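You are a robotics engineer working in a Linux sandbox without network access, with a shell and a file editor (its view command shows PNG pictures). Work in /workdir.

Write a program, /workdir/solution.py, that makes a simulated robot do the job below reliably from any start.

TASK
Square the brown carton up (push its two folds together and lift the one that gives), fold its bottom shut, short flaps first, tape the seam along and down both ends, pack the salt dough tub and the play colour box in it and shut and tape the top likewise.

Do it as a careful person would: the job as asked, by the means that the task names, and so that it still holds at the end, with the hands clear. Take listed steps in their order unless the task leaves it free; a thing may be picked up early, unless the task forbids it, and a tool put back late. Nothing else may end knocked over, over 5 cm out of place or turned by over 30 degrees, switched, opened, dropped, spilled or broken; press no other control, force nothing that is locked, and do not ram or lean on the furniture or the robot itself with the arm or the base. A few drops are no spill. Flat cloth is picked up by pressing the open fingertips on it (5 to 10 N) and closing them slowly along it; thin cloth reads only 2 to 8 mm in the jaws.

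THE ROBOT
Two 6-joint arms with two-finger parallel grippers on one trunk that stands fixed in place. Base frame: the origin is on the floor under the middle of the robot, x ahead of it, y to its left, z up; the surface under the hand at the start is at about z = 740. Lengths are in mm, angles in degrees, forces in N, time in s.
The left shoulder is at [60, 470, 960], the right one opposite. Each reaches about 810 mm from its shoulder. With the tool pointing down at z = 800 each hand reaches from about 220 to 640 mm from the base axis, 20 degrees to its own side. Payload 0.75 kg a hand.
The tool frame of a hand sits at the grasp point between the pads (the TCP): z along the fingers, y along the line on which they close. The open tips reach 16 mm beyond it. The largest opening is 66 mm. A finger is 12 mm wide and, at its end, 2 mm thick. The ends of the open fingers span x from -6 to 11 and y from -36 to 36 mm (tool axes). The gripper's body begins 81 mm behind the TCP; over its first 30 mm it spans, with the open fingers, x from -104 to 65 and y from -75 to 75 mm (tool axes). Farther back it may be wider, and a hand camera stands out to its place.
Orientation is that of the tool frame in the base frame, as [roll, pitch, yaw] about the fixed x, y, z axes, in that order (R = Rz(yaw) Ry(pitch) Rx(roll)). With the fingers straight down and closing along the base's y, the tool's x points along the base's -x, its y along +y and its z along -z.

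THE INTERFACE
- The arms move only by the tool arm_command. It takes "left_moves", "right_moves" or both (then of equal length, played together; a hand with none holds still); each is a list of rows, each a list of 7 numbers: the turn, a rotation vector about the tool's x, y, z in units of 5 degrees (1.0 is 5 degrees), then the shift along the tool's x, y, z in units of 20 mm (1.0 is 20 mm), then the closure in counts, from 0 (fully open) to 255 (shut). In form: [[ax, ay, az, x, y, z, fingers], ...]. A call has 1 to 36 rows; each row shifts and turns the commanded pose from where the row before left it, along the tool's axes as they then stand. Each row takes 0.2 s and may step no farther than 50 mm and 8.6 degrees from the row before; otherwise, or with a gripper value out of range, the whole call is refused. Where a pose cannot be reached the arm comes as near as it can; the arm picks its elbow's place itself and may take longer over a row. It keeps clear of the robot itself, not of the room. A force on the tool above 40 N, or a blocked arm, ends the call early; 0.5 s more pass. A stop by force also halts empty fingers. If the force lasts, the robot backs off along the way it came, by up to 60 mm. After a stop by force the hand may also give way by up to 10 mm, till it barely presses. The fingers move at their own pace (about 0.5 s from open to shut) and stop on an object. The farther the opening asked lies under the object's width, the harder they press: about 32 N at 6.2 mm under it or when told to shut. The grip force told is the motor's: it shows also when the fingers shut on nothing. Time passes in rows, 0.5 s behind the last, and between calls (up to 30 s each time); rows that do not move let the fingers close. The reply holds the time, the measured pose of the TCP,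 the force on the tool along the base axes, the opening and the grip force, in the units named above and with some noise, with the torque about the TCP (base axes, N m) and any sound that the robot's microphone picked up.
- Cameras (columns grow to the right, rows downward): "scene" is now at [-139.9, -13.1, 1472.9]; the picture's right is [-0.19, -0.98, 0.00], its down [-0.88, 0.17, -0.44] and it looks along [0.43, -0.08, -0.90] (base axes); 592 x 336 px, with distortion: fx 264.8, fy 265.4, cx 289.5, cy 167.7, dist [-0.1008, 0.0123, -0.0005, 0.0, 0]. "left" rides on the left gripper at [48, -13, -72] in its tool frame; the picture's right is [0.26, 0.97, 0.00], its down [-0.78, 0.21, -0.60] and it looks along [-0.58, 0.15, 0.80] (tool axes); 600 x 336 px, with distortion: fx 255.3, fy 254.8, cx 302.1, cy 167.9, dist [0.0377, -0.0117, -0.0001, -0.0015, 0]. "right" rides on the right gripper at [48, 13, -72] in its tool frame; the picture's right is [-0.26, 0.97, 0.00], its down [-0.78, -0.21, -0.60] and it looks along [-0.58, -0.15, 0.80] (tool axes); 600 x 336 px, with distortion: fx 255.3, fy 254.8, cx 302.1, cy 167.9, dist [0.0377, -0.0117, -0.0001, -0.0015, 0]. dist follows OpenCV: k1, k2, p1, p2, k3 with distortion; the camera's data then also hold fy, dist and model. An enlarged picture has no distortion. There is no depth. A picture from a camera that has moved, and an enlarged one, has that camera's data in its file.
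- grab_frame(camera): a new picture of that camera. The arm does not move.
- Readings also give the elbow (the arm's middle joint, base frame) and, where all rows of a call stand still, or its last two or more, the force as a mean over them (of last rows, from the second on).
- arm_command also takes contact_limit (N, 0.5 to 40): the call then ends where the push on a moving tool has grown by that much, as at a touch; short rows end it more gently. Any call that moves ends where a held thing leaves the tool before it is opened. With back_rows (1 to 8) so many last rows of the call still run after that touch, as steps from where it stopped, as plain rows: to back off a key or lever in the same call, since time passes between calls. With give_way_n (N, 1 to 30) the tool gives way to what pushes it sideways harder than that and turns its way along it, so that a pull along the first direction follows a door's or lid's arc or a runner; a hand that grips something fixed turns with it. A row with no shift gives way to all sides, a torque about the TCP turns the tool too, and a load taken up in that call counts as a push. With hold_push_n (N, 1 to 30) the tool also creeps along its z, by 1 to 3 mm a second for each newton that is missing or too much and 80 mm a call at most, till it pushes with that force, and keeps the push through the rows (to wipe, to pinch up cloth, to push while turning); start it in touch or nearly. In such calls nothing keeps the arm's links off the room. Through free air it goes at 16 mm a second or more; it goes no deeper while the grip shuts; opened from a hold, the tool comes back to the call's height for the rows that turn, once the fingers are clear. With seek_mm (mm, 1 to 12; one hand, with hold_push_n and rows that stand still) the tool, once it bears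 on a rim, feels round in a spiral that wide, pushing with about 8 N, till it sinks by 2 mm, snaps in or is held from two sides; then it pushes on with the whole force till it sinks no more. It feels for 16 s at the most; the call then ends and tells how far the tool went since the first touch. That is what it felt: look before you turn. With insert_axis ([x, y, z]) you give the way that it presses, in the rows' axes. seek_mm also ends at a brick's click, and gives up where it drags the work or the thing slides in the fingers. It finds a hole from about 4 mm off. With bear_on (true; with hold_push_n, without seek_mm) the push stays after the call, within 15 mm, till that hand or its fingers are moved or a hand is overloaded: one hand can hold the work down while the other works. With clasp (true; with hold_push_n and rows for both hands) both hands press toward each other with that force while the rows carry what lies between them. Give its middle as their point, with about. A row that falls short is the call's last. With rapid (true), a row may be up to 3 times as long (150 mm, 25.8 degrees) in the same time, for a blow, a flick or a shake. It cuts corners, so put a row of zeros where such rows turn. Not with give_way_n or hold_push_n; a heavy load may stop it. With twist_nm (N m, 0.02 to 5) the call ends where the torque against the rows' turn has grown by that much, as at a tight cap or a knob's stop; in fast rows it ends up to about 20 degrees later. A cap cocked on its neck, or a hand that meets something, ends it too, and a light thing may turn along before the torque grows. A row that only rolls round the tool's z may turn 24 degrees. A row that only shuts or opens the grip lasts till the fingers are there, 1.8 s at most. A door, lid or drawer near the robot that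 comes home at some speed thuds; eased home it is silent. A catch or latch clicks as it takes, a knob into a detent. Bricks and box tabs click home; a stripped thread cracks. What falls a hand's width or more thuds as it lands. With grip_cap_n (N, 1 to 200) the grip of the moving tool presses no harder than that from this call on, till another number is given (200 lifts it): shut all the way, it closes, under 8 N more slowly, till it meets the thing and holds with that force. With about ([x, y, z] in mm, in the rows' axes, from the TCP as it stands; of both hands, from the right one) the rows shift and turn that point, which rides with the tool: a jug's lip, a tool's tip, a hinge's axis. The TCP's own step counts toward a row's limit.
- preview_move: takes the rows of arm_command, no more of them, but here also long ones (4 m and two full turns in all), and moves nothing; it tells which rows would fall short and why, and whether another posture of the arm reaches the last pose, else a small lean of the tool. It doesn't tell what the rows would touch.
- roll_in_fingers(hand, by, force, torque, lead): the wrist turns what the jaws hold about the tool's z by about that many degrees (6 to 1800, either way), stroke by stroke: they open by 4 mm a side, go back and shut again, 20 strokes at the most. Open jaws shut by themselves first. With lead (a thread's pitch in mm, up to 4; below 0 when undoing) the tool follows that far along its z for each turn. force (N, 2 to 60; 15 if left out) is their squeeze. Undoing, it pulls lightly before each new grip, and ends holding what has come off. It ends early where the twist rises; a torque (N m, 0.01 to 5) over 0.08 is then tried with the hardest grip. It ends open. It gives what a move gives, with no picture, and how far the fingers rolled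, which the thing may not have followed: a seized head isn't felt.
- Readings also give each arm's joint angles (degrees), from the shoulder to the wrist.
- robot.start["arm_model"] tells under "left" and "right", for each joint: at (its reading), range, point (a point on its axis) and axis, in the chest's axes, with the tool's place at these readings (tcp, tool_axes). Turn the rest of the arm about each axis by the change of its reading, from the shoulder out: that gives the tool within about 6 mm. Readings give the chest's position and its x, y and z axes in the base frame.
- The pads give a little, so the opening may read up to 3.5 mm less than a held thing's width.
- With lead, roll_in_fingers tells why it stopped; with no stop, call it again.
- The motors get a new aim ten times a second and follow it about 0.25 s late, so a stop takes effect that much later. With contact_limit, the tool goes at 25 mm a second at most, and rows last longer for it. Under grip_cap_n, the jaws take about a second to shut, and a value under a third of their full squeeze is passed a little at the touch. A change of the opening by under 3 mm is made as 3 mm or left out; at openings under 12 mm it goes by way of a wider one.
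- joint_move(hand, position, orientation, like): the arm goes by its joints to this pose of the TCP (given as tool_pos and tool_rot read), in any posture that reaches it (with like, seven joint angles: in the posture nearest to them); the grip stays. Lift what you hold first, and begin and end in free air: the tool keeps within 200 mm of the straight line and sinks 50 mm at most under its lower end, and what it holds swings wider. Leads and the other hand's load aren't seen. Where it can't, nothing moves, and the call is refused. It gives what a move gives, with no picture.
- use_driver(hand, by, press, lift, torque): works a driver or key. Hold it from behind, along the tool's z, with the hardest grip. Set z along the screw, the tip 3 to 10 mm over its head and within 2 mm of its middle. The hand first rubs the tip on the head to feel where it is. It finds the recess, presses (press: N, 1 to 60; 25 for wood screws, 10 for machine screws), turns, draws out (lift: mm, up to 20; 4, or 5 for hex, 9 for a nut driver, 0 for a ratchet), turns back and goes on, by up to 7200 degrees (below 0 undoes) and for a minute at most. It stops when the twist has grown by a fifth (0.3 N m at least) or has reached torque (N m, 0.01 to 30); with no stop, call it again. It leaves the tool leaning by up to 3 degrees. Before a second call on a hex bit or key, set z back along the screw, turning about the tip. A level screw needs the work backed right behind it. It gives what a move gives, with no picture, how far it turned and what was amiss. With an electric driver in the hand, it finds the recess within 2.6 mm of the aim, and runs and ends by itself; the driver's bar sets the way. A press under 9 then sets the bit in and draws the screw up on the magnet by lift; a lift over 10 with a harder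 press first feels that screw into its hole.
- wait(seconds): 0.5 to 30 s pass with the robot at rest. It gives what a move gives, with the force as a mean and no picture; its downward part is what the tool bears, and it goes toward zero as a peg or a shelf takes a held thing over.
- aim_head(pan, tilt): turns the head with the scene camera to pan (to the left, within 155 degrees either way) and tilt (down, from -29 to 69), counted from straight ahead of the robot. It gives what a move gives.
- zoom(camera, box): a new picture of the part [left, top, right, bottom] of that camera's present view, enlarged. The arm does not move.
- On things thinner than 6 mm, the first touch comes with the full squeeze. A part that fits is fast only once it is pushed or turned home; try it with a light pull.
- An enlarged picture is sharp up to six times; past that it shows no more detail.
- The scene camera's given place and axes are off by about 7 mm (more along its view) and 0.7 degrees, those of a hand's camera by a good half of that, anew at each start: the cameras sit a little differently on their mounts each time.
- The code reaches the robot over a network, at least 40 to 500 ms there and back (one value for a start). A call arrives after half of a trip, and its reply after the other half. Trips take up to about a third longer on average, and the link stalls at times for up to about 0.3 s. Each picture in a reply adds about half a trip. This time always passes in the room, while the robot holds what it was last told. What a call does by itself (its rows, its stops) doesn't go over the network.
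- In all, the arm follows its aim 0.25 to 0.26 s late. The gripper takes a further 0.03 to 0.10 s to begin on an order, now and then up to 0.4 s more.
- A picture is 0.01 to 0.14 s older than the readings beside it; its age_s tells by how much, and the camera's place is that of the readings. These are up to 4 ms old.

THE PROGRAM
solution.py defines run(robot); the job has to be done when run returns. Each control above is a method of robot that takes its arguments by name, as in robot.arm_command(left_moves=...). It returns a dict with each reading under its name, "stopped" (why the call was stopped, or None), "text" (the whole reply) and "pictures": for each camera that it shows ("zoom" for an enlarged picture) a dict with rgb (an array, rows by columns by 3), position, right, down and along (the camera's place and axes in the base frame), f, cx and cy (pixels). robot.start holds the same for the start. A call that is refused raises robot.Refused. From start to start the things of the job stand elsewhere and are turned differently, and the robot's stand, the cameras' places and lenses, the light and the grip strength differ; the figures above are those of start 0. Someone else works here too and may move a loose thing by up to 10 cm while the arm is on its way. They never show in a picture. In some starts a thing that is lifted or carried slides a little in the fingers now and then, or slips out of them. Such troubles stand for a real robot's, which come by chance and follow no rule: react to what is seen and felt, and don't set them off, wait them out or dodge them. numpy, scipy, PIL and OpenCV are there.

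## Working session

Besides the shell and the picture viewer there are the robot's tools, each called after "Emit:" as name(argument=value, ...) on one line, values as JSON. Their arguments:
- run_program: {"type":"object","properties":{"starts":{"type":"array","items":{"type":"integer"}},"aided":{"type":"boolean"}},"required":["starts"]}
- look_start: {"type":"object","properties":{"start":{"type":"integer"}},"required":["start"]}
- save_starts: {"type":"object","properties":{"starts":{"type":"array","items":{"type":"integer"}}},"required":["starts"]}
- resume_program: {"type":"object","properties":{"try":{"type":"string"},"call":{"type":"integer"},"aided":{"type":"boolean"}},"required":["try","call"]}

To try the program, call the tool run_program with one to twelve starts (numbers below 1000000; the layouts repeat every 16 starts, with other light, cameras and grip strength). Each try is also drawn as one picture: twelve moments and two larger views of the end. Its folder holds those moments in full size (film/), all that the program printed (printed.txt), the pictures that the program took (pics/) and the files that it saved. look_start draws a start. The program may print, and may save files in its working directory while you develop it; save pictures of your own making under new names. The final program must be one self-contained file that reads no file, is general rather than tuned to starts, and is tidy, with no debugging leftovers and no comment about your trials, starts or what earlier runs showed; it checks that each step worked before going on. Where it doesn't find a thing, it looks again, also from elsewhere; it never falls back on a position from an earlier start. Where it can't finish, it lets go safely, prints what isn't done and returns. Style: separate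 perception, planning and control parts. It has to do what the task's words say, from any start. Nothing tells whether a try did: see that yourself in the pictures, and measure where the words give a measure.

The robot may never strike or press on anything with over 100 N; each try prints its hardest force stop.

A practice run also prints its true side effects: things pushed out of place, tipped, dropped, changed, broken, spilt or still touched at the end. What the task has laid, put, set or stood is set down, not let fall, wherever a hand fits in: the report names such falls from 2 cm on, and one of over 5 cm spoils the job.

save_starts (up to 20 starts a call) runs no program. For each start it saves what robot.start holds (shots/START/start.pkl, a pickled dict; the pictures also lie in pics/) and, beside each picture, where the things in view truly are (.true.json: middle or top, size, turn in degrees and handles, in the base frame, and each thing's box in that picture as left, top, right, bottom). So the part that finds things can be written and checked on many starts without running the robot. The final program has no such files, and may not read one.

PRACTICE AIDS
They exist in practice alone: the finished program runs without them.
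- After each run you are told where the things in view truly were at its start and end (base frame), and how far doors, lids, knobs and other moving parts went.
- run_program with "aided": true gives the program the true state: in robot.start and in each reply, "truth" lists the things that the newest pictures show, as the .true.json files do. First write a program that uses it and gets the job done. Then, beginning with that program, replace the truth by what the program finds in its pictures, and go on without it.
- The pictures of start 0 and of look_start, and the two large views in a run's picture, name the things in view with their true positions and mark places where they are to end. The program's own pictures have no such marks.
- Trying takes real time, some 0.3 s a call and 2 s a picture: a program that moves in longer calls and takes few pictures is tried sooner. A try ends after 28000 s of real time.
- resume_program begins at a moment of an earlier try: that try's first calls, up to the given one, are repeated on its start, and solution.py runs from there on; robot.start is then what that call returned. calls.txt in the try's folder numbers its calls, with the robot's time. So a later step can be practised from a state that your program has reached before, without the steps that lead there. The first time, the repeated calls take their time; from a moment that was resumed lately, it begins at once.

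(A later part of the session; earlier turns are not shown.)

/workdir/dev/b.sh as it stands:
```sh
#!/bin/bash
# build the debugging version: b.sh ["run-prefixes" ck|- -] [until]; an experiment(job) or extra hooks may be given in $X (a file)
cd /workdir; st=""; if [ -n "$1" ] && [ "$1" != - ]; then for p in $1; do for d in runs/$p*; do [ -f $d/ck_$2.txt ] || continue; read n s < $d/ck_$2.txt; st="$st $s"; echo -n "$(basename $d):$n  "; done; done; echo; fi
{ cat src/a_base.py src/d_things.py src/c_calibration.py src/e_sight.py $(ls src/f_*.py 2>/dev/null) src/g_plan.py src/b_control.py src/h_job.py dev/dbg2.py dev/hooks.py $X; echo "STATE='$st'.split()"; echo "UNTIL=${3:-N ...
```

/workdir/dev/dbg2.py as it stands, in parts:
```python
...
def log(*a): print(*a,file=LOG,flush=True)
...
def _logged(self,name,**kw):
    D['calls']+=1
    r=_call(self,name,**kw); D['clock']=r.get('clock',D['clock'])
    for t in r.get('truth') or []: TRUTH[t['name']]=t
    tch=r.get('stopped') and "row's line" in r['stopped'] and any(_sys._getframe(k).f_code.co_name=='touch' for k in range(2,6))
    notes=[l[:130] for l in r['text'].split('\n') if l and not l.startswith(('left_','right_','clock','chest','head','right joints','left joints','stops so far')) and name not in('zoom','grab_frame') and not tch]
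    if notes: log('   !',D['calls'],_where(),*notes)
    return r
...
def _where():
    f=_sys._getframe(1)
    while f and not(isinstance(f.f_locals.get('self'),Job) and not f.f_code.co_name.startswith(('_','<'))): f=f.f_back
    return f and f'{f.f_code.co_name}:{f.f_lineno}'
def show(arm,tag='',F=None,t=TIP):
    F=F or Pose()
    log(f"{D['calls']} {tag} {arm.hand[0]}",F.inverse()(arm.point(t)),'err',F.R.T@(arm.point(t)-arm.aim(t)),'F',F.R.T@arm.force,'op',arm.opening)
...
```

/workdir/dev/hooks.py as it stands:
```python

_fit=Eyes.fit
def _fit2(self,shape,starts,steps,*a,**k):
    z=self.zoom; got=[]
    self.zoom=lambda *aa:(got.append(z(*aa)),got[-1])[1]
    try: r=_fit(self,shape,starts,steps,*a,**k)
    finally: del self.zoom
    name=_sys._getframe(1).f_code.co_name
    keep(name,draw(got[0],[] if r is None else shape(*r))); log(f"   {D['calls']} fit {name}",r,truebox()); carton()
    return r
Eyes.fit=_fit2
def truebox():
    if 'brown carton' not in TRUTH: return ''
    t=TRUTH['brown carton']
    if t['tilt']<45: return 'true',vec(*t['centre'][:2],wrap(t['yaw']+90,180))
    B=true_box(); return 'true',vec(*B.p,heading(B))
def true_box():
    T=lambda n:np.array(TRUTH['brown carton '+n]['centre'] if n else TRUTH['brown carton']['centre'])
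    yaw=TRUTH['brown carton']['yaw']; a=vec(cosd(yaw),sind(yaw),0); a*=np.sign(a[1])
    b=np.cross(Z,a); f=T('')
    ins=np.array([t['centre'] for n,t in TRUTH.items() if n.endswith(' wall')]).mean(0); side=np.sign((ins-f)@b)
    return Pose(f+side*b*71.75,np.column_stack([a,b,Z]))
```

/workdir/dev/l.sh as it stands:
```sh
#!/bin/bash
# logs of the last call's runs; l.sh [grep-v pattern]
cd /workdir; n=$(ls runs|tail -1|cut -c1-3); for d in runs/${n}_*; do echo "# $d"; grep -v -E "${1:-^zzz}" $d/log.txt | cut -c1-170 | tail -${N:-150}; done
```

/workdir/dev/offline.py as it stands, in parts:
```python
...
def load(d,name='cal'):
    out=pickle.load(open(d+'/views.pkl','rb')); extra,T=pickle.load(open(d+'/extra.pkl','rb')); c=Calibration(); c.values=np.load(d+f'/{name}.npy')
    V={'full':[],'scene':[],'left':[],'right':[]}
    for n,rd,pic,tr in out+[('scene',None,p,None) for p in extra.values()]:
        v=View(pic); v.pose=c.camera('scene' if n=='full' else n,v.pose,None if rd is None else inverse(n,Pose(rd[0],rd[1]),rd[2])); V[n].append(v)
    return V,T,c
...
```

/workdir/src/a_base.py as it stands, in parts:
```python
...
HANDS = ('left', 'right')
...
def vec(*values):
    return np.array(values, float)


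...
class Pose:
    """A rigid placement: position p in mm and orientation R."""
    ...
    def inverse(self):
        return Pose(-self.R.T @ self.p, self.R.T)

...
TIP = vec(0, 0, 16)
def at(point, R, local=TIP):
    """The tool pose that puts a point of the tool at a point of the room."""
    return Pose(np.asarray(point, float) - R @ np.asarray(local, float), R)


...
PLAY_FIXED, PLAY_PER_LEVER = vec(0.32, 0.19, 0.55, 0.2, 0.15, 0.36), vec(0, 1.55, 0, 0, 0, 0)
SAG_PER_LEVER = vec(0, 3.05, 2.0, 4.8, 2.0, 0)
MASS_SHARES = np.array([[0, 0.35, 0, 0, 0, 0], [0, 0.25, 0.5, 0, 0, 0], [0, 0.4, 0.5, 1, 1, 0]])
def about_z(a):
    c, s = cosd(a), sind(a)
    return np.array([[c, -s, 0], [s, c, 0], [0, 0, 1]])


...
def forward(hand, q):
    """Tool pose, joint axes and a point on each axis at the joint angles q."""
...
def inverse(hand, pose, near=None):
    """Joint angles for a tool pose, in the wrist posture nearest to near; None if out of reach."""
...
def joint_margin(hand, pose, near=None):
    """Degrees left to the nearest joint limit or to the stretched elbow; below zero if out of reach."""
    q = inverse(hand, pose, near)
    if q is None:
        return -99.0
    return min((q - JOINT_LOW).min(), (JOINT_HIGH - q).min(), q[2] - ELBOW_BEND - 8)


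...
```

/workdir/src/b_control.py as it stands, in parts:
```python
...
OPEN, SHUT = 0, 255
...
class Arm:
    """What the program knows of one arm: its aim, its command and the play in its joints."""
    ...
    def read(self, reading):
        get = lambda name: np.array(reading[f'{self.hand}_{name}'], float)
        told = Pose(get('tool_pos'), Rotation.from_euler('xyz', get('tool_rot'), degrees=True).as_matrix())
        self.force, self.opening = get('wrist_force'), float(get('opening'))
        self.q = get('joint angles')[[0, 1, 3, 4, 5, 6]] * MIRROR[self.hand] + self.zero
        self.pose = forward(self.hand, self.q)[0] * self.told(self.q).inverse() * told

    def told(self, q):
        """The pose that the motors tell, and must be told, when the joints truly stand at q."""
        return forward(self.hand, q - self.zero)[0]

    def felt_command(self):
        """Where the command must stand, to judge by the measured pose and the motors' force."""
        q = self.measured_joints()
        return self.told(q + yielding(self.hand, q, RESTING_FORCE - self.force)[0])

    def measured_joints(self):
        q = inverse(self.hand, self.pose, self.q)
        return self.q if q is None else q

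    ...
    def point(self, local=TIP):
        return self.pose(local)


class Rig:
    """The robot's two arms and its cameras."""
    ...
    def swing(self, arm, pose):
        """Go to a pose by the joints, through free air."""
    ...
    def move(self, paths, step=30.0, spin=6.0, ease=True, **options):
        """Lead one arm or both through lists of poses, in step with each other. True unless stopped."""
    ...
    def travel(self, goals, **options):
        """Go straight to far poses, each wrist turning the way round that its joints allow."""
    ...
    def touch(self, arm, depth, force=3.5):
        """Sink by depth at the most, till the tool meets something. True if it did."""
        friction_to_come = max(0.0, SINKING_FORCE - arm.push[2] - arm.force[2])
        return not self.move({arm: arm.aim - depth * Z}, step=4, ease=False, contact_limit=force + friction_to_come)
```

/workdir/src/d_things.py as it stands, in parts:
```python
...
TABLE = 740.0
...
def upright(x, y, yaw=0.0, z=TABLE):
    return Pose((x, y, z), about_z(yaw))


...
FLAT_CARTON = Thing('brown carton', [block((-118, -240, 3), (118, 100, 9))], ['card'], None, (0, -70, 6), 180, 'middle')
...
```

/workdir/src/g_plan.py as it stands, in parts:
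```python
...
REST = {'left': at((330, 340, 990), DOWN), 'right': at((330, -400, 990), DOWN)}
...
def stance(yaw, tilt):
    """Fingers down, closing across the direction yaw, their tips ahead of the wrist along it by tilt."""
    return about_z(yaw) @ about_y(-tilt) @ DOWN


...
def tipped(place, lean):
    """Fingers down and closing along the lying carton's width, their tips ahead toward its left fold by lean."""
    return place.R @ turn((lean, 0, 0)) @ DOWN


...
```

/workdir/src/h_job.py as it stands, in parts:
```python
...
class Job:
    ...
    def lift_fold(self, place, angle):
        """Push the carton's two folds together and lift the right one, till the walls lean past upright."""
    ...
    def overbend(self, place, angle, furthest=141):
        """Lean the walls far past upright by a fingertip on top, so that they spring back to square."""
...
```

View /workdir/view/m.png

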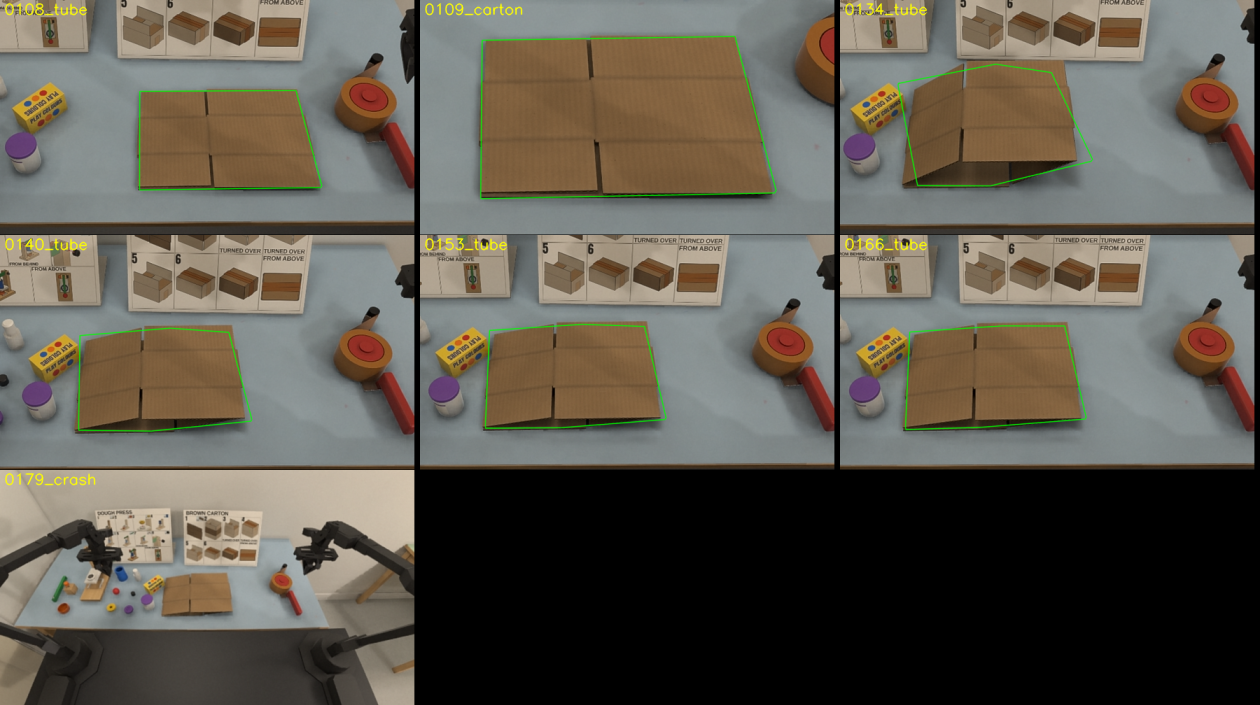

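```bash
cd /workdir && cat >> dev/hooks.py <<'E'
TRACE=set(); FRAME=[None]
_play=Rig.play
def _play2(self,moments,**k):
    r=_play(self,moments,**k); w=_where()
    if w and w.split(':')[0] in TRACE:
        F=FRAME[0] or Pose(); s=f"{D['calls']} :{w.split(':')[1]}"
        for a in moments[0]: s+=f" {a.hand[0].upper()}{F.inverse()(a.point()).round().astype(int)} e{(F.R.T@(a.point()-a.aim(TIP))).round().astype(int)} F{(F.R.T@a.force).round().astype(int)}"
        if 'truth' in self.reply: s+=' '+brief()
        log(' '.join(s.split()).replace('[ ','['))
    return r
Rig.play=_play2
def brief():
    b=truebox(); return (str(b[1].round().astype(int)) if b else '')+' '+' '.join(''.join(w[0] for w in n.split()[2:])+'=%.0f'%t['now'] for n,t in sorted(TRUTH.items()) if 'now' in t and 'carton' in n and abs(t['now'])>2.5 and 'back wall' not in n and 'right wall' not in n)+(' tilt%d'%TRUTH['brown carton']['tilt'] if TRUTH['brown carton']['tilt'] not in(0,90) else '')
E
cat > /tmp/x.py <<'E'
TRACE={'lift_fold','overbend'}
def experiment(job):
    job.overbend(job.lift_fold(job.places[FLAT_CARTON],2),105)
E
X=/tmp/x.py dev/b.sh 075_start0 4; tail -5 runs/076_start0/calls.txt | cut -c1-200; ls runs/076_start0/pics | head -5;  ls runs/076_start0/pics | wc -l
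```

```text
075_start0:107  
175 324.1 s wait
176 328.2 s arm_command
177 329.4 s arm_command
178 333.5 s arm_command
179 333.9 s grab_frame
132_zoom.json
132_zoom.png
133_zoom.json
133_zoom.png
134_zoom.json
16
```

Emit:
resume_program(try="075_start0", call=107, aided=true)

```text
start 0: the program ran to its end; ended at 219 s after 22 calls; force stops 0; side effects: none; picture: runs/077_start0/film.png
truly, at the start (base frame, mm): brown carton middle [472.0, -96.0, 742.0], turned -92.0 degrees; salt dough tub middle [300.0, 72.0, 771.0], turned 142.0 degrees; brown carton inside top [430.0, -95.0, 813.0], turned -92.0 degrees; play colour box middle [466.0, 128.0, 765.0], turned -179.0 degrees; brown carton back bottom flap middle [384.0, -233.0, 751.0], turned to 0.0 degrees (shut 90.0, open 0.0); brown carton front bottom flap middle [388.0, -93.0, 742.0], turned to 0.0 degrees (shut 90.0, open 0.0); brown carton left bottom flap middle [393.0, -63.0, 748.0], turned to 0.0 degrees (shut 90.0, open 0.0); brown carton back wall middle [468.0, -236.0, 751.0], turned to 178.0 degrees (shut 90.0, open 0.0); brown carton left wall middle [473.0, -66.0, 748.0], turned to 2.0 degrees (shut 90.0, open 0.0); noodle die middle [328.0, 350.0, 747.0], turned 90.0 degrees; pin cap middle [423.0, 350.0, 749.0], turned 90.0 degrees; brown carton back top flap middle [551.0, -238.0, 751.0], turned to 0.0 degrees (shut 90.0, open 0.0); brown carton left top flap middle [552.0, -68.0, 748.0], turned to 0.0 degrees (shut 90.0, open 0.0); brown carton front top flap middle [555.0, -98.0, 742.0], turned to 0.0 degrees (shut 90.0, open 0.0); press piston middle [528.0, 345.0, 777.0], turned 90.0 degrees; red tape gun middle [436.0, -430.0, 769.0], turned 5.0 degrees
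truly, at the end (base frame, mm): brown carton middle [403.0, 57.0, 742.0], turned -86.0 degrees; salt dough tub middle [353.0, 254.0, 771.0], turned 163.0 degrees; brown carton inside top [361.0, 54.0, 813.0], turned -86.0 degrees; play colour box middle [467.0, 242.0, 765.0], turned 136.0 degrees; brown carton back wall middle [411.0, -57.0, 826.0], turned to 144.9 degrees (shut 90.0, open 0.0); brown carton back top flap middle [494.0, -51.0, 826.0], turned to 0.0 degrees (shut 90.0, open 0.0); brown carton back bottom flap middle [327.0, -63.0, 826.0], turned to 0.0 degrees (shut 90.0, open 0.0); brown carton right bottom flap middle [334.0, -107.0, 783.0], turned to 0.6 degrees (shut 90.0, open 0.0); brown carton left wall middle [400.0, 101.0, 786.0], turned to 35.1 degrees (shut 90.0, open 0.0); brown carton left top flap middle [479.0, 106.0, 785.0], turned to 0.1 degrees (shut 90.0, open 0.0); brown carton front top flap middle [486.0, 63.0, 742.0], turned to -0.0 degrees (shut 90.0, open 0.0); brown carton left bottom flap middle [320.0, 95.0, 785.0], turned to 0.1 degrees (shut 90.0, open 0.0); brown carton front bottom flap middle [319.0, 51.0, 742.0], turned to 0.1 degrees (shut 90.0, open 0.0); carton leaflet middle [723.0, -116.0, 873.0], turned -91.0 degrees; red tape gun middle [436.0, -430.0, 769.0], turned 5.0 degrees; pin cap middle [423.0, 350.0, 749.0], turned 90.0 degrees
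truly, parts that move: brown carton back bottom flap turns from 90 (shut) to 0 (open) degrees: 0 at the start, 0 to 0 on the way, 0 at the end; brown carton front bottom flap turns from 90 (shut) to 0 (open) degrees: 0 at the start, 0 to 0.2 on the way, 0.1 at the end; brown carton left bottom flap turns from 90 (shut) to 0 (open) degrees: 0 at the start, 0 to 0.1 on the way, 0.1 at the end; brown carton back wall turns from 90 (shut) to 0 (open) degrees: 178 at the start, 91.5 to 178 on the way, 144.9 at the end; brown carton left wall turns from 90 (shut) to 0 (open) degrees: 2 at the start, 2 to 88.5 on the way, 35.1 at the end; brown carton back top flap turns from 90 (shut) to 0 (open) degrees: 0 at the start, 0 to 0 on the way, 0 at the end; brown carton left top flap turns from 90 (shut) to 0 (open) degrees: 0 at the start, 0 to 0.1 on the way, 0.1 at the end; brown carton front top flap turns from 90 (shut) to 0 (open) degrees: 0 at the start, 0 to 0.1 on the way, -0 at the end
```

```bash
cd /workdir && dev/l.sh
```

```text
# runs/077_start0
108 :1157 L[402 74 910] e[-1 2 0] F[-6 5 1] R[412 -319 913] e[5 -3 3] F[-7 -3 0] [412 -57 0]
109 :1158 L[403 61 760] e[1 2 0] F[-5 4 5] R[413 -317 762] e[5 -1 2] F[2 0 3] [412 -57 0]
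   ! 110 lift_fold:1159 stopped in row 6 (left hand): the force on the tool changed by as much as was asked; the commanded pose now lies on the row's line
110 :1159 L[404 60 743] e[0 0 0] F[-1 1 0] [412 -57 0]
   ! 111 lift_fold:1160 stopped in row 8 (right hand): the force on the tool changed by as much as was asked; the commanded pose now lies on the row's lin
111 :1160 R[412 -317 741] e[0 0 0] F[2 1 2] [412 -57 0]
112 :1164 L[410 51 743] e[7 10 0] F[-6 9 8] R[418 -299 749] e[10 -1 5] F[-6 -2 3] [412 -56 0]
113 :1172 L[408 47 743] e[5 6 0] F[-7 19 8] R[417 -294 750] e[10 4 6] F[-3 -11 6] [410 -52 0]
114 :1178 L[401 50 743] e[-1 3 0] F[9 3 -6] R[417 -290 759] e[9 4 5] F[0 -11 -6] [405 -49 1] tilt1
115 :1178 L[401 50 743] e[-1 3 0] F[6 3 -5] R[416 -290 768] e[9 3 5] F[0 -10 -5] [405 -49 1] tilt3
116 :1178 L[400 51 743] e[-3 3 0] F[3 4 -5] R[416 -289 780] e[9 2 5] F[0 -7 -5] [404 -48 1] tilt5
117 :1178 L[399 51 743] e[-3 3 0] F[6 -2 -6] R[418 -286 796] e[11 -1 5] F[-1 -6 -6] [404 -48 2] tilt8
118 :1178 L[400 52 743] e[-3 5 0] F[5 -1 -6] R[420 -282 814] e[13 -5 5] F[0 -7 -4] [405 -46 2] tilt11
119 :1178 L[404 56 743] e[1 9 0] F[6 1 -2] R[422 -270 844] e[15 -14 5] F[1 -9 -3] [409 -39 2] tilt16
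120 :1178 L[410 62 743] e[7 15 0] F[3 4 0] R[428 -252 867] e[22 -24 7] F[-1 -12 -1] [414 -34 2] lw=17 tilt14
121 :1178 L[406 58 743] e[3 11 0] F[2 1 -2] R[416 -198 879] e[10 -4 4] F[-7 -9 0] [408 -42 0] lw=67 tilt1
122 :1178 L[405 58 743] e[2 11 0] F[2 1 -2] R[416 -172 882] e[10 -4 3] F[-7 -8 0] [408 -43 0] lw=80 tilt1
123 :1183 R[425 -166 890] e[9 -2 5] F[-8 -8 -1] [411 -43 3] lw=80 tilt1
124 :1183 R[423 -152 885] e[8 -4 0] F[-8 -10 2] [411 -43 2] lw=88 tilt1
125 :1185 L[404 112 933] e[2 5 0] F[0 -2 -6] [403 57 4] lw=35
126 :1187 R[418 -122 879] e[3 -1 -1] F[-9 -10 -1] [403 57 4] lw=35
127 :1195 L[404 -36 943] e[0 6 1] F[-8 9 -2] [403 57 4] lw=35
128 :1196 L[404 -36 898] e[0 6 -2] F[2 0 4] [403 57 4] lw=35
129 :1197 L[404 -36 858] e[0 6 -2] F[1 0 3] [403 57 4] lw=35
DONE 218.8
```

```bash
cd /workdir && cat > /tmp/x.py <<'E'
def experiment(job):
    rig,left,right=job.rig,job.left,job.right
    OUT=vec(0,-33,16)
    for (lt,lh,ro,rt,rh,F) in ((42,0,1,12,0,14),(42,0,1,12,0,24),(42,0,1,12,6,14),(42,0,1,25,6,14),(42,3,1,12,0,14),(55,0,1,12,0,14),(42,0,0,12,0,14),(42,0,0,12,0,24),(42,0,0,0,0,14),(42,0,0,27,0,14)):
        t=TRUTH['brown carton']; place=upright(t['centre'][0]-7,t['centre'][1]-1,t['yaw']+90)
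        left.closure=SHUT; right.closure=OPEN if ro else SHUT; K=OUT if ro else TIP
        prop,lifter=tipped(place,-lt),tipped(place,rt)
        rig.travel({left: at(place(0,125,60),prop), right: at(place(0,-258,60),lifter,K)})
        rig.move({left: at(place(0,117,20),prop), right: at(place(0,-258,20),lifter,K)})
        rig.touch(left,40); rig.touch(right,40)
        zl,zr=left.point()[2]-TABLE,right.point(K)[2]-TABLE
        left.push=-2*Z*(lh==0); right.push=-2*Z*(rh==0)
        rig.move({left: at(place(0,99,zl+lh),prop), right:[at(place(0,-258,zr+rh),lifter,K),at(place(0,-240,zr+rh),lifter,K)]},step=8)
        left.push=left.push*1.5+place.R@vec(0,-F,0); right.push=right.push+place.R@vec(0,F,0)
        rig.move({left:[left.aim]*2,right:[right.aim]*2})
        s=f'{(lt,lh,ro,rt,rh,F)} h {left.point()[2]-TABLE-zl:.1f} {right.point(K)[2]-TABLE-zr:.1f} y {place.inverse()(left.point())[1]:.0f} {place.inverse()(right.point(K))[1]:.0f}:'
        base=right.aim
        for h in (0,8,16,24,36,50,70,90):
            right.push=place.R@vec(0,F,F*h/340)
            rig.move({right:base+h*Z+place.R@Y*h*h/680,left:left.aim},step=6)
            lw=TRUTH['brown carton left wall']['now']; s+=f" {right.point(K)[2]-TABLE-zr:.0f}/{TRUTH['brown carton']['tilt']}/{lw:.0f}"
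            if lw>7: break
        log(s)
        left.push=-2*Z; right.push=place.R@Y*2; rig.move({right:base-place.R@Y*3,left:left.aim},step=10)
        left.push=right.push=0*Z
        rig.move({left:left.aim+place.R@vec(0,20,5),right:right.aim+place.R@vec(0,-25,5)})
        rig.move({left:left.aim+50*Z,right:right.aim+50*Z}); log('    ',brief())
E
X=/tmp/x.py dev/b.sh 075_start0 4
```

```text
075_start0:107  
```

Emit:
resume_program(try="075_start0", call=107, aided=true)

```text
start 0: the program ran to its end; ended at 465 s after 170 calls; force stops 0; side effects: none; picture: runs/078_start0/film.png
truly, at the start (base frame, mm): brown carton middle [472.0, -96.0, 742.0], turned -92.0 degrees; salt dough tub middle [300.0, 72.0, 771.0], turned 142.0 degrees; brown carton inside top [430.0, -95.0, 813.0], turned -92.0 degrees; play colour box middle [466.0, 128.0, 765.0], turned -179.0 degrees; brown carton back bottom flap middle [384.0, -233.0, 751.0], turned to 0.0 degrees (shut 90.0, open 0.0); brown carton front bottom flap middle [388.0, -93.0, 742.0], turned to 0.0 degrees (shut 90.0, open 0.0); brown carton left bottom flap middle [393.0, -63.0, 748.0], turned to 0.0 degrees (shut 90.0, open 0.0); brown carton back wall middle [468.0, -236.0, 751.0], turned to 178.0 degrees (shut 90.0, open 0.0); brown carton left wall middle [473.0, -66.0, 748.0], turned to 2.0 degrees (shut 90.0, open 0.0); noodle die middle [328.0, 350.0, 747.0], turned 90.0 degrees; pin cap middle [423.0, 350.0, 749.0], turned 90.0 degrees; brown carton back top flap middle [551.0, -238.0, 751.0], turned to 0.0 degrees (shut 90.0, open 0.0); brown carton left top flap middle [552.0, -68.0, 748.0], turned to 0.0 degrees (shut 90.0, open 0.0); brown carton front top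 flap middle [555.0, -98.0, 742.0], turned to 0.0 degrees (shut 90.0, open 0.0); press piston middle [528.0, 345.0, 777.0], turned 90.0 degrees; red tape gun middle [436.0, -430.0, 769.0], turned 5.0 degrees
truly, at the end (base frame, mm): brown carton middle [383.0, -81.0, 742.0], turned -74.0 degrees; salt dough tub middle [353.0, 254.0, 771.0], turned 163.0 degrees; brown carton inside top [342.0, -93.0, 813.0], turned -74.0 degrees; play colour box middle [467.0, 242.0, 765.0], turned 136.0 degrees; red tape gun middle [438.0, -439.0, 769.0], turned 2.0 degrees; brown carton left wall middle [375.0, -52.0, 748.0], turned to 2.0 degrees (shut 90.0, open 0.0); brown carton left top flap middle [452.0, -31.0, 748.0], turned to 0.1 degrees (shut 90.0, open 0.0); brown carton left bottom flap middle [298.0, -74.0, 748.0], turned to 0.1 degrees (shut 90.0, open 0.0); brown carton right wall middle [429.0, -245.0, 744.0], turned to 2.0 degrees (shut 90.0, open 0.0); brown carton right top flap middle [506.0, -223.0, 744.0], turned to -0.1 degrees (shut 90.0, open 0.0); brown carton front top flap middle [463.0, -59.0, 742.0], turned to 0.1 degrees (shut 90.0, open 0.0); brown carton back wall middle [420.0, -216.0, 751.0], turned to 178.0 degrees (shut 90.0, open 0.0); brown carton back top flap middle [501.0, -193.0, 750.0], turned to 0.3 degrees (shut 90.0, open 0.0); brown carton front bottom flap middle [302.0, -104.0, 742.0], turned to 0.2 degrees (shut 90.0, open 0.0); brown carton back bottom flap middle [340.0, -239.0, 750.0], turned to 0.2 degrees (shut 90.0, open 0.0); noodle die middle [328.0, 350.0, 747.0], turned 90.0 degrees
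truly, parts that move: brown carton back bottom flap turns from 90 (shut) to 0 (open) degrees: 0 at the start, 0 to 0.2 on the way, 0.2 at the end; brown carton front bottom flap turns from 90 (shut) to 0 (open) degrees: 0 at the start, 0 to 0.4 on the way, 0.2 at the end; brown carton left bottom flap turns from 90 (shut) to 0 (open) degrees: 0 at the start, 0 to 0.1 on the way, 0.1 at the end; brown carton back wall turns from 90 (shut) to 0 (open) degrees: 178 at the start, 178 to 178 on the way, 178 at the end; brown carton left wall turns from 90 (shut) to 0 (open) degrees: 2 at the start, 2 to 2 on the way, 2 at the end; brown carton back top flap turns from 90 (shut) to 0 (open) degrees: 0 at the start, 0 to 0.3 on the way, 0.3 at the end; brown carton left top flap turns from 90 (shut) to 0 (open) degrees: 0 at the start, 0 to 0.1 on the way, 0.1 at the end; brown carton front top flap turns from 90 (shut) to 0 (open) degrees: 0 at the start, 0 to 0.3 on the way, 0.1 at the end
```

```bash
cd /workdir && sed -i 's/for k in range(2,6))/for k in range(2,7))/' dev/dbg2.py; dev/l.sh "row's lin|changed by as"
```

```text
# runs/078_start0
(42, 0, 1, 12, 0, 14) h 0.0 1.9 y 100 -240: 2/0/2 11/1/2 19/3/2 27/4/2 41/7/2 56/9/2 76/13/2 98/16/2
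     [409 -59   0] 
(42, 0, 1, 12, 0, 24) h 0.3 2.4 y 99 -239: 3/0/2 12/2/2 21/3/2 31/5/2 43/7/2 59/10/2 82/14/2 104/18/2
     [407 -37   1] 
(42, 0, 1, 12, 6, 14) h 2.1 13.1 y 79 -225: 13/2/2 23/2/2 32/2/2 40/2/2 53/2/2 66/2/2 86/2/2 108/2/2
     [399 -58   6] 
(42, 0, 1, 25, 6, 14) h 2.8 14.8 y 88 -219: 15/0/2 25/0/2 34/0/2 43/0/2 55/0/2 66/0/2 87/0/2 107/0/2
     [396 -71   9] 
(42, 3, 1, 12, 0, 14) h 5.6 8.4 y 99 -241: 9/0/2 20/2/2 29/4/2 37/5/2 49/7/2 62/9/2 84/13/2 107/17/2
     [394 -76   9] 
(55, 0, 1, 12, 0, 14) h 3.2 3.0 y 96 -225: 4/0/2 14/0/2 25/0/2 33/0/2 45/0/2 58/0/2 78/0/2 99/0/2
     [387 -61  11] 
(42, 0, 0, 12, 0, 14) h 3.8 14.6 y 96 -224: 15/0/2 25/0/2 34/0/2 43/0/2 54/0/2 69/0/2 88/0/2 109/0/2
     [385 -68  13] 
(42, 0, 0, 12, 0, 24) h 7.9 16.9 y 90 -202: 17/0/2 29/0/2 36/0/2 44/0/2 58/0/2 72/0/2 95/0/2 115/0/2
     [382 -77  15] 
(42, 0, 0, 0, 0, 14) h 5.2 17.3 y 99 -223: 19/0/2 30/0/2 39/0/2 45/0/2 58/0/2 70/0/2 90/0/2 111/0/2
     [382 -80  16] 
(42, 0, 0, 27, 0, 14) h 4.4 15.4 y 101 -221: 15/0/2 24/0/2 32/0/2 41/0/2 54/0/2 69/0/2 89/0/2 111/0/2
     [383 -81  16] 
DONE 464.5
```

```bash
cd /workdir && cat > /tmp/x.py <<'E'
def experiment(job):
    rig=job.rig; rng=np.random.default_rng(1); rec=[]; trail={h:[] for h in HANDS}
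    rt=Arm.row_to
    def row(self,aim):
        r=rt(self,aim); trail[self.hand].append(inverse(self.hand,self.command,self.q_aim)); return r
    Arm.row_to=row
    for arm in (job.left,job.right): rig.swing(arm,REST[arm.hand])
    def sample(arm,big):
        s=1 if arm.hand=='left' else -1
        for _ in range(999):
            if big: p=at((rng.uniform(270,430),s*rng.uniform(130,330),rng.uniform(850,960)),stance(-s*rng.uniform(0,100),rng.uniform(0,50))@about_z(rng.uniform(-60,60)))
            else: p=(arm.aim+rng.normal(size=3)*rng.choice([1.5,4,12])*rng.integers(0,2,3))
            if joint_margin(arm.hand,p)>12 and p(TIP)[2]>842 and s*p.p[1]>110 and p.p[0]<440: return p
        return arm.aim
    for i in range(100):
        big=i%4==0
        g={a:sample(a,big) for a in (job.left,job.right)}
        if big: rig.travel(g)
        else: rig.move(g,step=8)
        for a in g:
            rec.append((a.hand,np.array(trail[a.hand]),a.measured_joints(),a.q_aim,a.force,rig.reply['stopped'])); trail[a.hand]=[]
    _pk.dump(rec,open('rec.pkl','wb'))
E
X=/tmp/x.py dev/b.sh
```

```text
(no output)
```

Emit:
run_program(starts=[0,12,22])

```text
start 0: the program ran to its end; ended at 199 s after 102 calls; force stops 0; side effects: none; picture: runs/079_start0/film.png
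truly, at the start (base frame, mm): brown carton middle [472.0, -96.0, 742.0], turned -92.0 degrees; salt dough tub middle [300.0, 72.0, 771.0], turned 142.0 degrees; brown carton inside top [430.0, -95.0, 813.0], turned -92.0 degrees; play colour box middle [466.0, 128.0, 765.0], turned -179.0 degrees; brown carton back bottom flap middle [384.0, -233.0, 751.0], turned to 0.0 degrees (shut 90.0, open 0.0); brown carton front bottom flap middle [388.0, -93.0, 742.0], turned to 0.0 degrees (shut 90.0, open 0.0); brown carton left bottom flap middle [393.0, -63.0, 748.0], turned to 0.0 degrees (shut 90.0, open 0.0); brown carton back wall middle [468.0, -236.0, 751.0], turned to 178.0 degrees (shut 90.0, open 0.0); brown carton left wall middle [473.0, -66.0, 748.0], turned to 2.0 degrees (shut 90.0, open 0.0); noodle die middle [328.0, 350.0, 747.0], turned 90.0 degrees; pin cap middle [423.0, 350.0, 749.0], turned 90.0 degrees; brown carton back top flap middle [551.0, -238.0, 751.0], turned to 0.0 degrees (shut 90.0, open 0.0); brown carton left top flap middle [552.0, -68.0, 748.0], turned to 0.0 degrees (shut 90.0, open 0.0); brown carton front top flap middle [555.0, -98.0, 742.0], turned to 0.0 degrees (shut 90.0, open 0.0); press piston middle [528.0, 345.0, 777.0], turned 90.0 degrees; red tape gun middle [436.0, -430.0, 769.0], turned 5.0 degrees
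truly, at the end (base frame, mm): brown carton middle [472.0, -96.0, 742.0], turned -92.0 degrees; salt dough tub middle [300.0, 72.0, 771.0], turned 142.0 degrees; brown carton inside top [430.0, -95.0, 813.0], turned -92.0 degrees; play colour box middle [466.0, 128.0, 765.0], turned -179.0 degrees; noodle die middle [328.0, 350.0, 747.0], turned 90.0 degrees; pin cap middle [423.0, 350.0, 749.0], turned 90.0 degrees; star die middle [338.0, 440.0, 747.0], turned 90.0 degrees; lever knob middle [433.0, 440.0, 757.0], turned 90.0 degrees; brown carton back bottom flap middle [384.0, -233.0, 751.0], turned to 0.0 degrees (shut 90.0, open 0.0); press piston middle [528.0, 345.0, 777.0], turned 90.0 degrees; brown carton back wall middle [468.0, -236.0, 751.0], turned to 178.0 degrees (shut 90.0, open 0.0); press barrel middle [538.0, 435.0, 775.0], turned 90.0 degrees; brown carton front bottom flap middle [388.0, -93.0, 742.0], turned to 0.0 degrees (shut 90.0, open 0.0); brown carton left bottom flap middle [393.0, -63.0, 748.0], turned to 0.0 degrees (shut 90.0, open 0.0); red tape gun middle [436.0, -430.0, 769.0], turned 5.0 degrees; brown carton back top flap middle [551.0, -238.0, 751.0], turned to 0.0 degrees (shut 90.0, open 0.0)
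truly, parts that move: brown carton back bottom flap turns from 90 (shut) to 0 (open) degrees: 0 at the start, 0 to 0 on the way, 0 at the end; brown carton front bottom flap turns from 90 (shut) to 0 (open) degrees: 0 at the start, 0 to 0 on the way, 0 at the end; brown carton left bottom flap turns from 90 (shut) to 0 (open) degrees: 0 at the start, 0 to 0 on the way, 0 at the end; brown carton back wall turns from 90 (shut) to 0 (open) degrees: 178 at the start, 178 to 178 on the way, 178 at the end; brown carton left wall turns from 90 (shut) to 0 (open) degrees: 2 at the start, 2 to 2 on the way, 2 at the end; brown carton back top flap turns from 90 (shut) to 0 (open) degrees: 0 at the start, 0 to 0 on the way, 0 at the end; brown carton left top flap turns from 90 (shut) to 0 (open) degrees: 0 at the start, 0 to 0 on the way, 0 at the end; brown carton front top flap turns from 90 (shut) to 0 (open) degrees: 0 at the start, 0 to 0 on the way, 0 at the end

start 12: the program ran to its end; ended at 169 s after 102 calls; force stops 0; side effects: none; picture: runs/079_start12/film.png
truly, at the start (base frame, mm): brown carton middle [403.0, 5.0, 742.0], turned -90.0 degrees; salt dough tub middle [442.0, 196.0, 771.0], turned 13.0 degrees; brown carton inside top [361.0, 5.0, 813.0], turned -90.0 degrees; play colour box middle [466.0, 296.0, 765.0], turned -91.0 degrees; brown carton back bottom flap middle [319.0, -135.0, 751.0], turned to 0.0 degrees (shut 90.0, open 0.0); brown carton back wall middle [403.0, -135.0, 751.0], turned to 178.0 degrees (shut 90.0, open 0.0); brown carton front bottom flap middle [319.0, 5.0, 742.0], turned to 0.0 degrees (shut 90.0, open 0.0); brown carton left bottom flap middle [323.0, 35.0, 748.0], turned to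 0.0 degrees (shut 90.0, open 0.0); brown carton back top flap middle [487.0, -135.0, 751.0], turned to 0.0 degrees (shut 90.0, open 0.0); brown carton left wall middle [403.0, 35.0, 748.0], turned to 2.0 degrees (shut 90.0, open 0.0); brown carton front top flap middle [487.0, 5.0, 742.0], turned to 0.0 degrees (shut 90.0, open 0.0); brown carton left top flap middle [483.0, 35.0, 748.0], turned to 0.0 degrees (shut 90.0, open 0.0); pin cap middle [423.0, 450.0, 749.0], turned 90.0 degrees; press piston middle [528.0, 445.0, 777.0], turned 90.0 degrees; noodle die middle [328.0, 450.0, 747.0], turned 90.0 degrees; red tape gun middle [442.0, -371.0, 769.0], turned 10.0 degrees
truly, at the end (base frame, mm): brown carton middle [403.0, 5.0, 742.0], turned -90.0 degrees; salt dough tub middle [442.0, 196.0, 771.0], turned 13.0 degrees; brown carton inside top [361.0, 5.0, 813.0], turned -90.0 degrees; play colour box middle [466.0, 296.0, 765.0], turned -91.0 degrees; noodle die middle [328.0, 450.0, 747.0], turned 90.0 degrees; pin cap middle [423.0, 450.0, 749.0], turned 90.0 degrees; brown carton back bottom flap middle [319.0, -135.0, 751.0], turned to 0.0 degrees (shut 90.0, open 0.0); brown carton right wall middle [403.0, -165.0, 744.0], turned to 2.0 degrees (shut 90.0, open 0.0); brown carton back wall middle [403.0, -135.0, 751.0], turned to 178.0 degrees (shut 90.0, open 0.0); star die middle [338.0, 540.0, 747.0], turned 90.0 degrees; press piston middle [528.0, 445.0, 777.0], turned 90.0 degrees; red tape gun middle [442.0, -371.0, 769.0], turned 10.0 degrees; brown carton right top flap middle [483.0, -165.0, 744.0], turned to -0.0 degrees (shut 90.0, open 0.0); lever knob middle [433.0, 540.0, 757.0], turned 90.0 degrees; brown carton back top flap middle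 [487.0, -135.0, 751.0], turned to 0.0 degrees (shut 90.0, open 0.0); brown carton left bottom flap middle [323.0, 35.0, 748.0], turned to 0.0 degrees (shut 90.0, open 0.0)
truly, parts that move: brown carton back bottom flap turns from 90 (shut) to 0 (open) degrees: 0 at the start, 0 to 0 on the way, 0 at the end; brown carton back wall turns from 90 (shut) to 0 (open) degrees: 178 at the start, 178 to 178 on the way, 178 at the end; brown carton front bottom flap turns from 90 (shut) to 0 (open) degrees: 0 at the start, 0 to 0 on the way, 0 at the end; brown carton left bottom flap turns from 90 (shut) to 0 (open) degrees: 0 at the start, 0 to 0 on the way, 0 at the end; brown carton back top flap turns from 90 (shut) to 0 (open) degrees: 0 at the start, 0 to 0 on the way, 0 at the end; brown carton left wall turns from 90 (shut) to 0 (open) degrees: 2 at the start, 2 to 2 on the way, 2 at the end; brown carton front top flap turns from 90 (shut) to 0 (open) degrees: 0 at the start, 0 to 0 on the way, 0 at the end; brown carton left top flap turns from 90 (shut) to 0 (open) degrees: 0 at the start, 0 to 0 on the way, 0 at the end

start 22: the program ran to its end; ended at 166 s after 102 calls; force stops 0; side effects: none; picture: runs/079_start22/film.png
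truly, at the start (base frame, mm): brown carton middle [364.0, 16.0, 742.0], turned -81.0 degrees; salt dough tub middle [613.0, 196.0, 771.0], turned 31.0 degrees; brown carton inside top [323.0, 9.0, 813.0], turned -81.0 degrees; play colour box middle [430.0, 217.0, 765.0], turned 10.0 degrees; noodle die middle [378.0, 350.0, 747.0], turned 90.0 degrees; brown carton back bottom flap middle [303.0, -135.0, 751.0], turned to 0.0 degrees (shut 90.0, open 0.0); brown carton front bottom flap middle [281.0, 3.0, 742.0], turned to 0.0 degrees (shut 90.0, open 0.0); brown carton back wall middle [385.0, -122.0, 751.0], turned to 178.0 degrees (shut 90.0, open 0.0); brown carton left bottom flap middle [281.0, 33.0, 748.0], turned to 0.0 degrees (shut 90.0, open 0.0); pin cap middle [473.0, 350.0, 749.0], turned 90.0 degrees; brown carton left wall middle [360.0, 46.0, 748.0], turned to 2.0 degrees (shut 90.0, open 0.0); star die middle [388.0, 440.0, 747.0], turned 90.0 degrees; lever knob middle [483.0, 440.0, 757.0], turned 90.0 degrees; brown carton back top flap middle [468.0, -110.0, 751.0], turned to 0.0 degrees (shut 90.0, open 0.0); press piston middle [578.0, 345.0, 777.0], turned 90.0 degrees; brown carton front top flap middle [447.0, 29.0, 742.0], turned to 0.0 degrees (shut 90.0, open 0.0)
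truly, at the end (base frame, mm): brown carton middle [364.0, 16.0, 742.0], turned -81.0 degrees; salt dough tub middle [613.0, 196.0, 771.0], turned 31.0 degrees; brown carton inside top [323.0, 9.0, 813.0], turned -81.0 degrees; play colour box middle [430.0, 217.0, 765.0], turned 10.0 degrees; noodle die middle [378.0, 350.0, 747.0], turned 90.0 degrees; star die middle [388.0, 440.0, 747.0], turned 90.0 degrees; pin cap middle [473.0, 350.0, 749.0], turned 90.0 degrees; lever knob middle [483.0, 440.0, 757.0], turned 90.0 degrees; brown carton back bottom flap middle [303.0, -135.0, 751.0], turned to 0.0 degrees (shut 90.0, open 0.0); brown carton back wall middle [385.0, -122.0, 751.0], turned to 178.0 degrees (shut 90.0, open 0.0); press piston middle [578.0, 345.0, 777.0], turned 90.0 degrees; brown carton right top flap middle [469.0, -140.0, 744.0], turned to -0.0 degrees (shut 90.0, open 0.0); brown carton left wall middle [360.0, 46.0, 748.0], turned to 2.0 degrees (shut 90.0, open 0.0); brown carton back top flap middle [468.0, -110.0, 751.0], turned to 0.0 degrees (shut 90.0, open 0.0); brown carton left top flap middle [439.0, 58.0, 748.0], turned to 0.0 degrees (shut 90.0, open 0.0); brown carton left bottom flap middle [281.0, 33.0, 748.0], turned to 0.0 degrees (shut 90.0, open 0.0)
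truly, parts that move: brown carton back bottom flap turns from 90 (shut) to 0 (open) degrees: 0 at the start, 0 to 0 on the way, 0 at the end; brown carton front bottom flap turns from 90 (shut) to 0 (open) degrees: 0 at the start, 0 to 0 on the way, 0 at the end; brown carton back wall turns from 90 (shut) to 0 (open) degrees: 178 at the start, 178 to 178 on the way, 178 at the end; brown carton left bottom flap turns from 90 (shut) to 0 (open) degrees: 0 at the start, 0 to 0 on the way, 0 at the end; brown carton left wall turns from 90 (shut) to 0 (open) degrees: 2 at the start, 2 to 2 on the way, 2 at the end; brown carton back top flap turns from 90 (shut) to 0 (open) degrees: 0 at the start, 0 to 0 on the way, 0 at the end; brown carton front top flap turns from 90 (shut) to 0 (open) degrees: 0 at the start, 0 to 0 on the way, 0 at the end; brown carton left top flap turns from 90 (shut) to 0 (open) degrees: 0 at the start, 0 to 0 on the way, 0 at the end
```

```bash
cd /workdir && dev/l.sh; cat > dev/fric.py <<'E'
import pickle,glob,sys
exec(open('/workdir/src/a_base.py').read())
np.set_printoptions(precision=2,suppress=True,linewidth=200)
def levers(h,q):
    pose,axes,points=forward(h,q)
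    m=lambda p:np.einsum('ij,ij->i',axes,np.cross((p-points)/1000,-Z))
    return m(points[2]),m(points[3]),m(points[3]+pose.R[:,2]*100),m(points[3]+pose.R[:,2]*100-pose.R[:,0]*50)
for d in sorted(glob.glob('/workdir/runs/079*')):
    rec=pickle.load(open(d+'/rec.pkl','rb'))
    for h in HANDS:
        R=[r for r in rec if r[0]==h]
        e=np.array([forward(h,r[2])[0](TIP)-forward(h,r[3])[0](TIP) for r in R]); print(d[-7:],h,'tip err mean',e.mean(0),'sd',e.std(0),'max',abs(e).max(0))
        # big moves: joint error against direction
        for j in range(6):
            A,b=[],[]
            for k in range(1,len(R)):
                r=R[k]; dq=r[2][j]-R[k-1][2][j]; t=r[1][:,j]
                if abs(dq)>2 and len(t)>3 and (t[-1]-t[-3])*dq>0 and abs(t[-1]-t[-4])>1:
                    lv=sum(s*l for s,l in zip(MASS_SHARES,levers(h,r[2])))[j]
                    A.append([1,lv,np.sign(dq),np.sign(dq)*abs(lv)]); b.append(t[-1]-r[2][j])
            A,b=np.array(A),np.array(b); cols=[0,1,2] if j in(1,2,3,4) else [0,2]
            x=np.linalg.lstsq(A[:,cols],b,rcond=None)[0]; print('   j',j,len(b),x,'res %.2f'%(A[:,cols]@x-b).std(),'meanlever %.2f'%abs(A[:,1]).mean(),'model f %.2f sag %.1f'%(PLAY_FIXED[j]+PLAY_PER_LEVER[j]*abs(A[:,1]).mean(),-SAG_PER_LEVER[j]))
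E
python3 dev/fric.py
```

```text
# runs/079_start0
DONE 199.1
# runs/079_start12
DONE 168.7
# runs/079_start22
DONE 166.1
_start0 left tip err mean [-0.01  0.25 -0.18] sd [1.22 1.04 1.01] max [4.38 3.14 2.97]
   j 0 14 [-0.    0.33] res 0.16 meanlever 0.00 model f 0.32 sag -0.0
   j 1 13 [ 0.01 -2.8   0.45] res 0.12 meanlever 0.21 model f 0.52 sag -3.0
   j 2 17 [ 0.15 -2.39  0.45] res 0.11 meanlever 0.26 model f 0.55 sag -2.0
   j 3 24 [ 0.07 -8.9   0.16] res 0.35 meanlever 0.02 model f 0.20 sag -4.8
   j 4 17 [ 0.06 -5.82  0.15] res 0.18 meanlever 0.03 model f 0.15 sag -2.0
   j 5 23 [-0.19  0.41] res 0.44 meanlever 0.00 model f 0.36 sag -0.0
_start0 right tip err mean [-0.28 -0.13  0.25] sd [1.06 0.99 1.07] max [2.98 3.64 3.41]
   j 0 20 [-0.07  0.36] res 0.16 meanlever 0.00 model f 0.32 sag -0.0
   j 1 19 [ 0.3  -3.78  0.52] res 0.17 meanlever 0.22 model f 0.54 sag -3.0
   j 2 21 [-0.76  0.97  0.4 ] res 0.20 meanlever 0.27 model f 0.55 sag -2.0
   j 3 20 [-0.04 -2.9   0.24] res 0.25 meanlever 0.02 model f 0.20 sag -4.8
   j 4 21 [-0.02 -5.67  0.04] res 0.19 meanlever 0.02 model f 0.15 sag -2.0
   j 5 25 [-0.03  0.3 ] res 0.29 meanlever 0.00 model f 0.36 sag -0.0
start12 left tip err mean [ 0.14  0.23 -0.19] sd [0.8  0.9  0.71] max [2.07 2.87 2.45]
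   j 0 14 [-0.01  0.33] res 0.11 meanlever 0.00 model f 0.32 sag -0.0
   j 1 14 [-0.06 -2.55  0.42] res 0.12 meanlever 0.21 model f 0.51 sag -3.0
   j 2 17 [ 0.21 -2.65  0.5 ] res 0.11 meanlever 0.26 model f 0.55 sag -2.0
   j 3 24 [-0.09 -2.65  0.19] res 0.35 meanlever 0.02 model f 0.20 sag -4.8
   j 4 17 [  0.15 -10.03   0.08] res 0.13 meanlever 0.03 model f 0.15 sag -2.0
   j 5 22 [0.01 0.5 ] res 0.39 meanlever 0.00 model f 0.36 sag -0.0
start12 right tip err mean [-0.23 -0.17  0.6 ] sd [0.68 0.75 1.  ] max [1.72 1.86 2.64]
   j 0 20 [-0.05  0.4 ] res 0.11 meanlever 0.00 model f 0.32 sag -0.0
   j 1 19 [ 0.06 -2.42  0.51] res 0.15 meanlever 0.22 model f 0.54 sag -3.0
   j 2 21 [-0.35 -0.8   0.52] res 0.14 meanlever 0.27 model f 0.55 sag -2.0
   j 3 20 [-0.   -4.13  0.22] res 0.22 meanlever 0.02 model f 0.20 sag -4.8
   j 4 21 [-0.09 -2.38  0.16] res 0.17 meanlever 0.02 model f 0.15 sag -2.0
   j 5 25 [-0.01  0.22] res 0.30 meanlever 0.00 model f 0.36 sag -0.0
start22 left tip err mean [-0.27  0.3  -0.78] sd [0.73 0.81 0.82] max [2.2  2.27 3.29]
   j 0 14 [0.11 0.23] res 0.14 meanlever 0.00 model f 0.32 sag -0.0
   j 1 14 [ 0.1  -3.34  0.45] res 0.15 meanlever 0.21 model f 0.51 sag -3.0
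   j 2 17 [-0.4  -0.72  0.52] res 0.10 meanlever 0.26 model f 0.55 sag -2.0
   j 3 24 [-0.19  1.01  0.14] res 0.37 meanlever 0.02 model f 0.20 sag -4.8
   j 4 17 [ 0.21 -8.72  0.09] res 0.14 meanlever 0.03 model f 0.15 sag -2.0
   j 5 22 [0.06 0.06] res 0.39 meanlever 0.00 model f 0.36 sag -0.0
start22 right tip err mean [-0.56 -0.28  0.61] sd [0.82 0.9  1.29] max [2.66 3.5  4.15]
   j 0 20 [-0.06  0.28] res 0.10 meanlever 0.00 model f 0.32 sag -0.0
   j 1 19 [-0.3  -0.62  0.38] res 0.15 meanlever 0.22 model f 0.54 sag -3.0
   j 2 21 [-0.04 -1.84  0.5 ] res 0.15 meanlever 0.27 model f 0.55 sag -2.0
   j 3 20 [ 0.02 -5.63  0.19] res 0.31 meanlever 0.02 model f 0.20 sag -4.8
   j 4 21 [-0.07 -6.51  0.1 ] res 0.16 meanlever 0.02 model f 0.15 sag -2.0
   j 5 25 [0.01 0.36] res 0.41 meanlever 0.00 model f 0.36 sag -0.0
```

```bash
cd /workdir && cat > /tmp/x.py <<'E'
def experiment(job):
    rig,left,right=job.rig,job.left,job.right
    place=job.places[FLAT_CARTON]
    left.closure=right.closure=SHUT
    P={left:at(place(0,135,20),tipped(place,-42)),right:at(place(-40,-265,20),tipped(place,12))}
    rig.travel({a:p+100*Z for a,p in P.items()}); rig.move(P)
    rb=Arm.rebase
    def rebase(self,command=None):
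        log('    cmd',command.p,'felt',self.felt_command().p,'told',self.told(self.measured_joints()).p,'F',self.force); rb(self,command); log('    play',self.play)
    Arm.rebase=rebase
    for a in (left,right):
        show(a,'before'); log('    cmd',a.command.p,'felt',a.felt_command().p)
        for k in range(3):
            rig.touch(a,40); 
            if k==0 and a is left: log(rig.reply['stopped'][100:])
            rig.move({a:P[a]+15*Z}); rig.move({a:P[a]}); show(a,'after')
E
X=/tmp/x.py dev/b.sh 075_start0 4
```

```text
075_start0:107  
```

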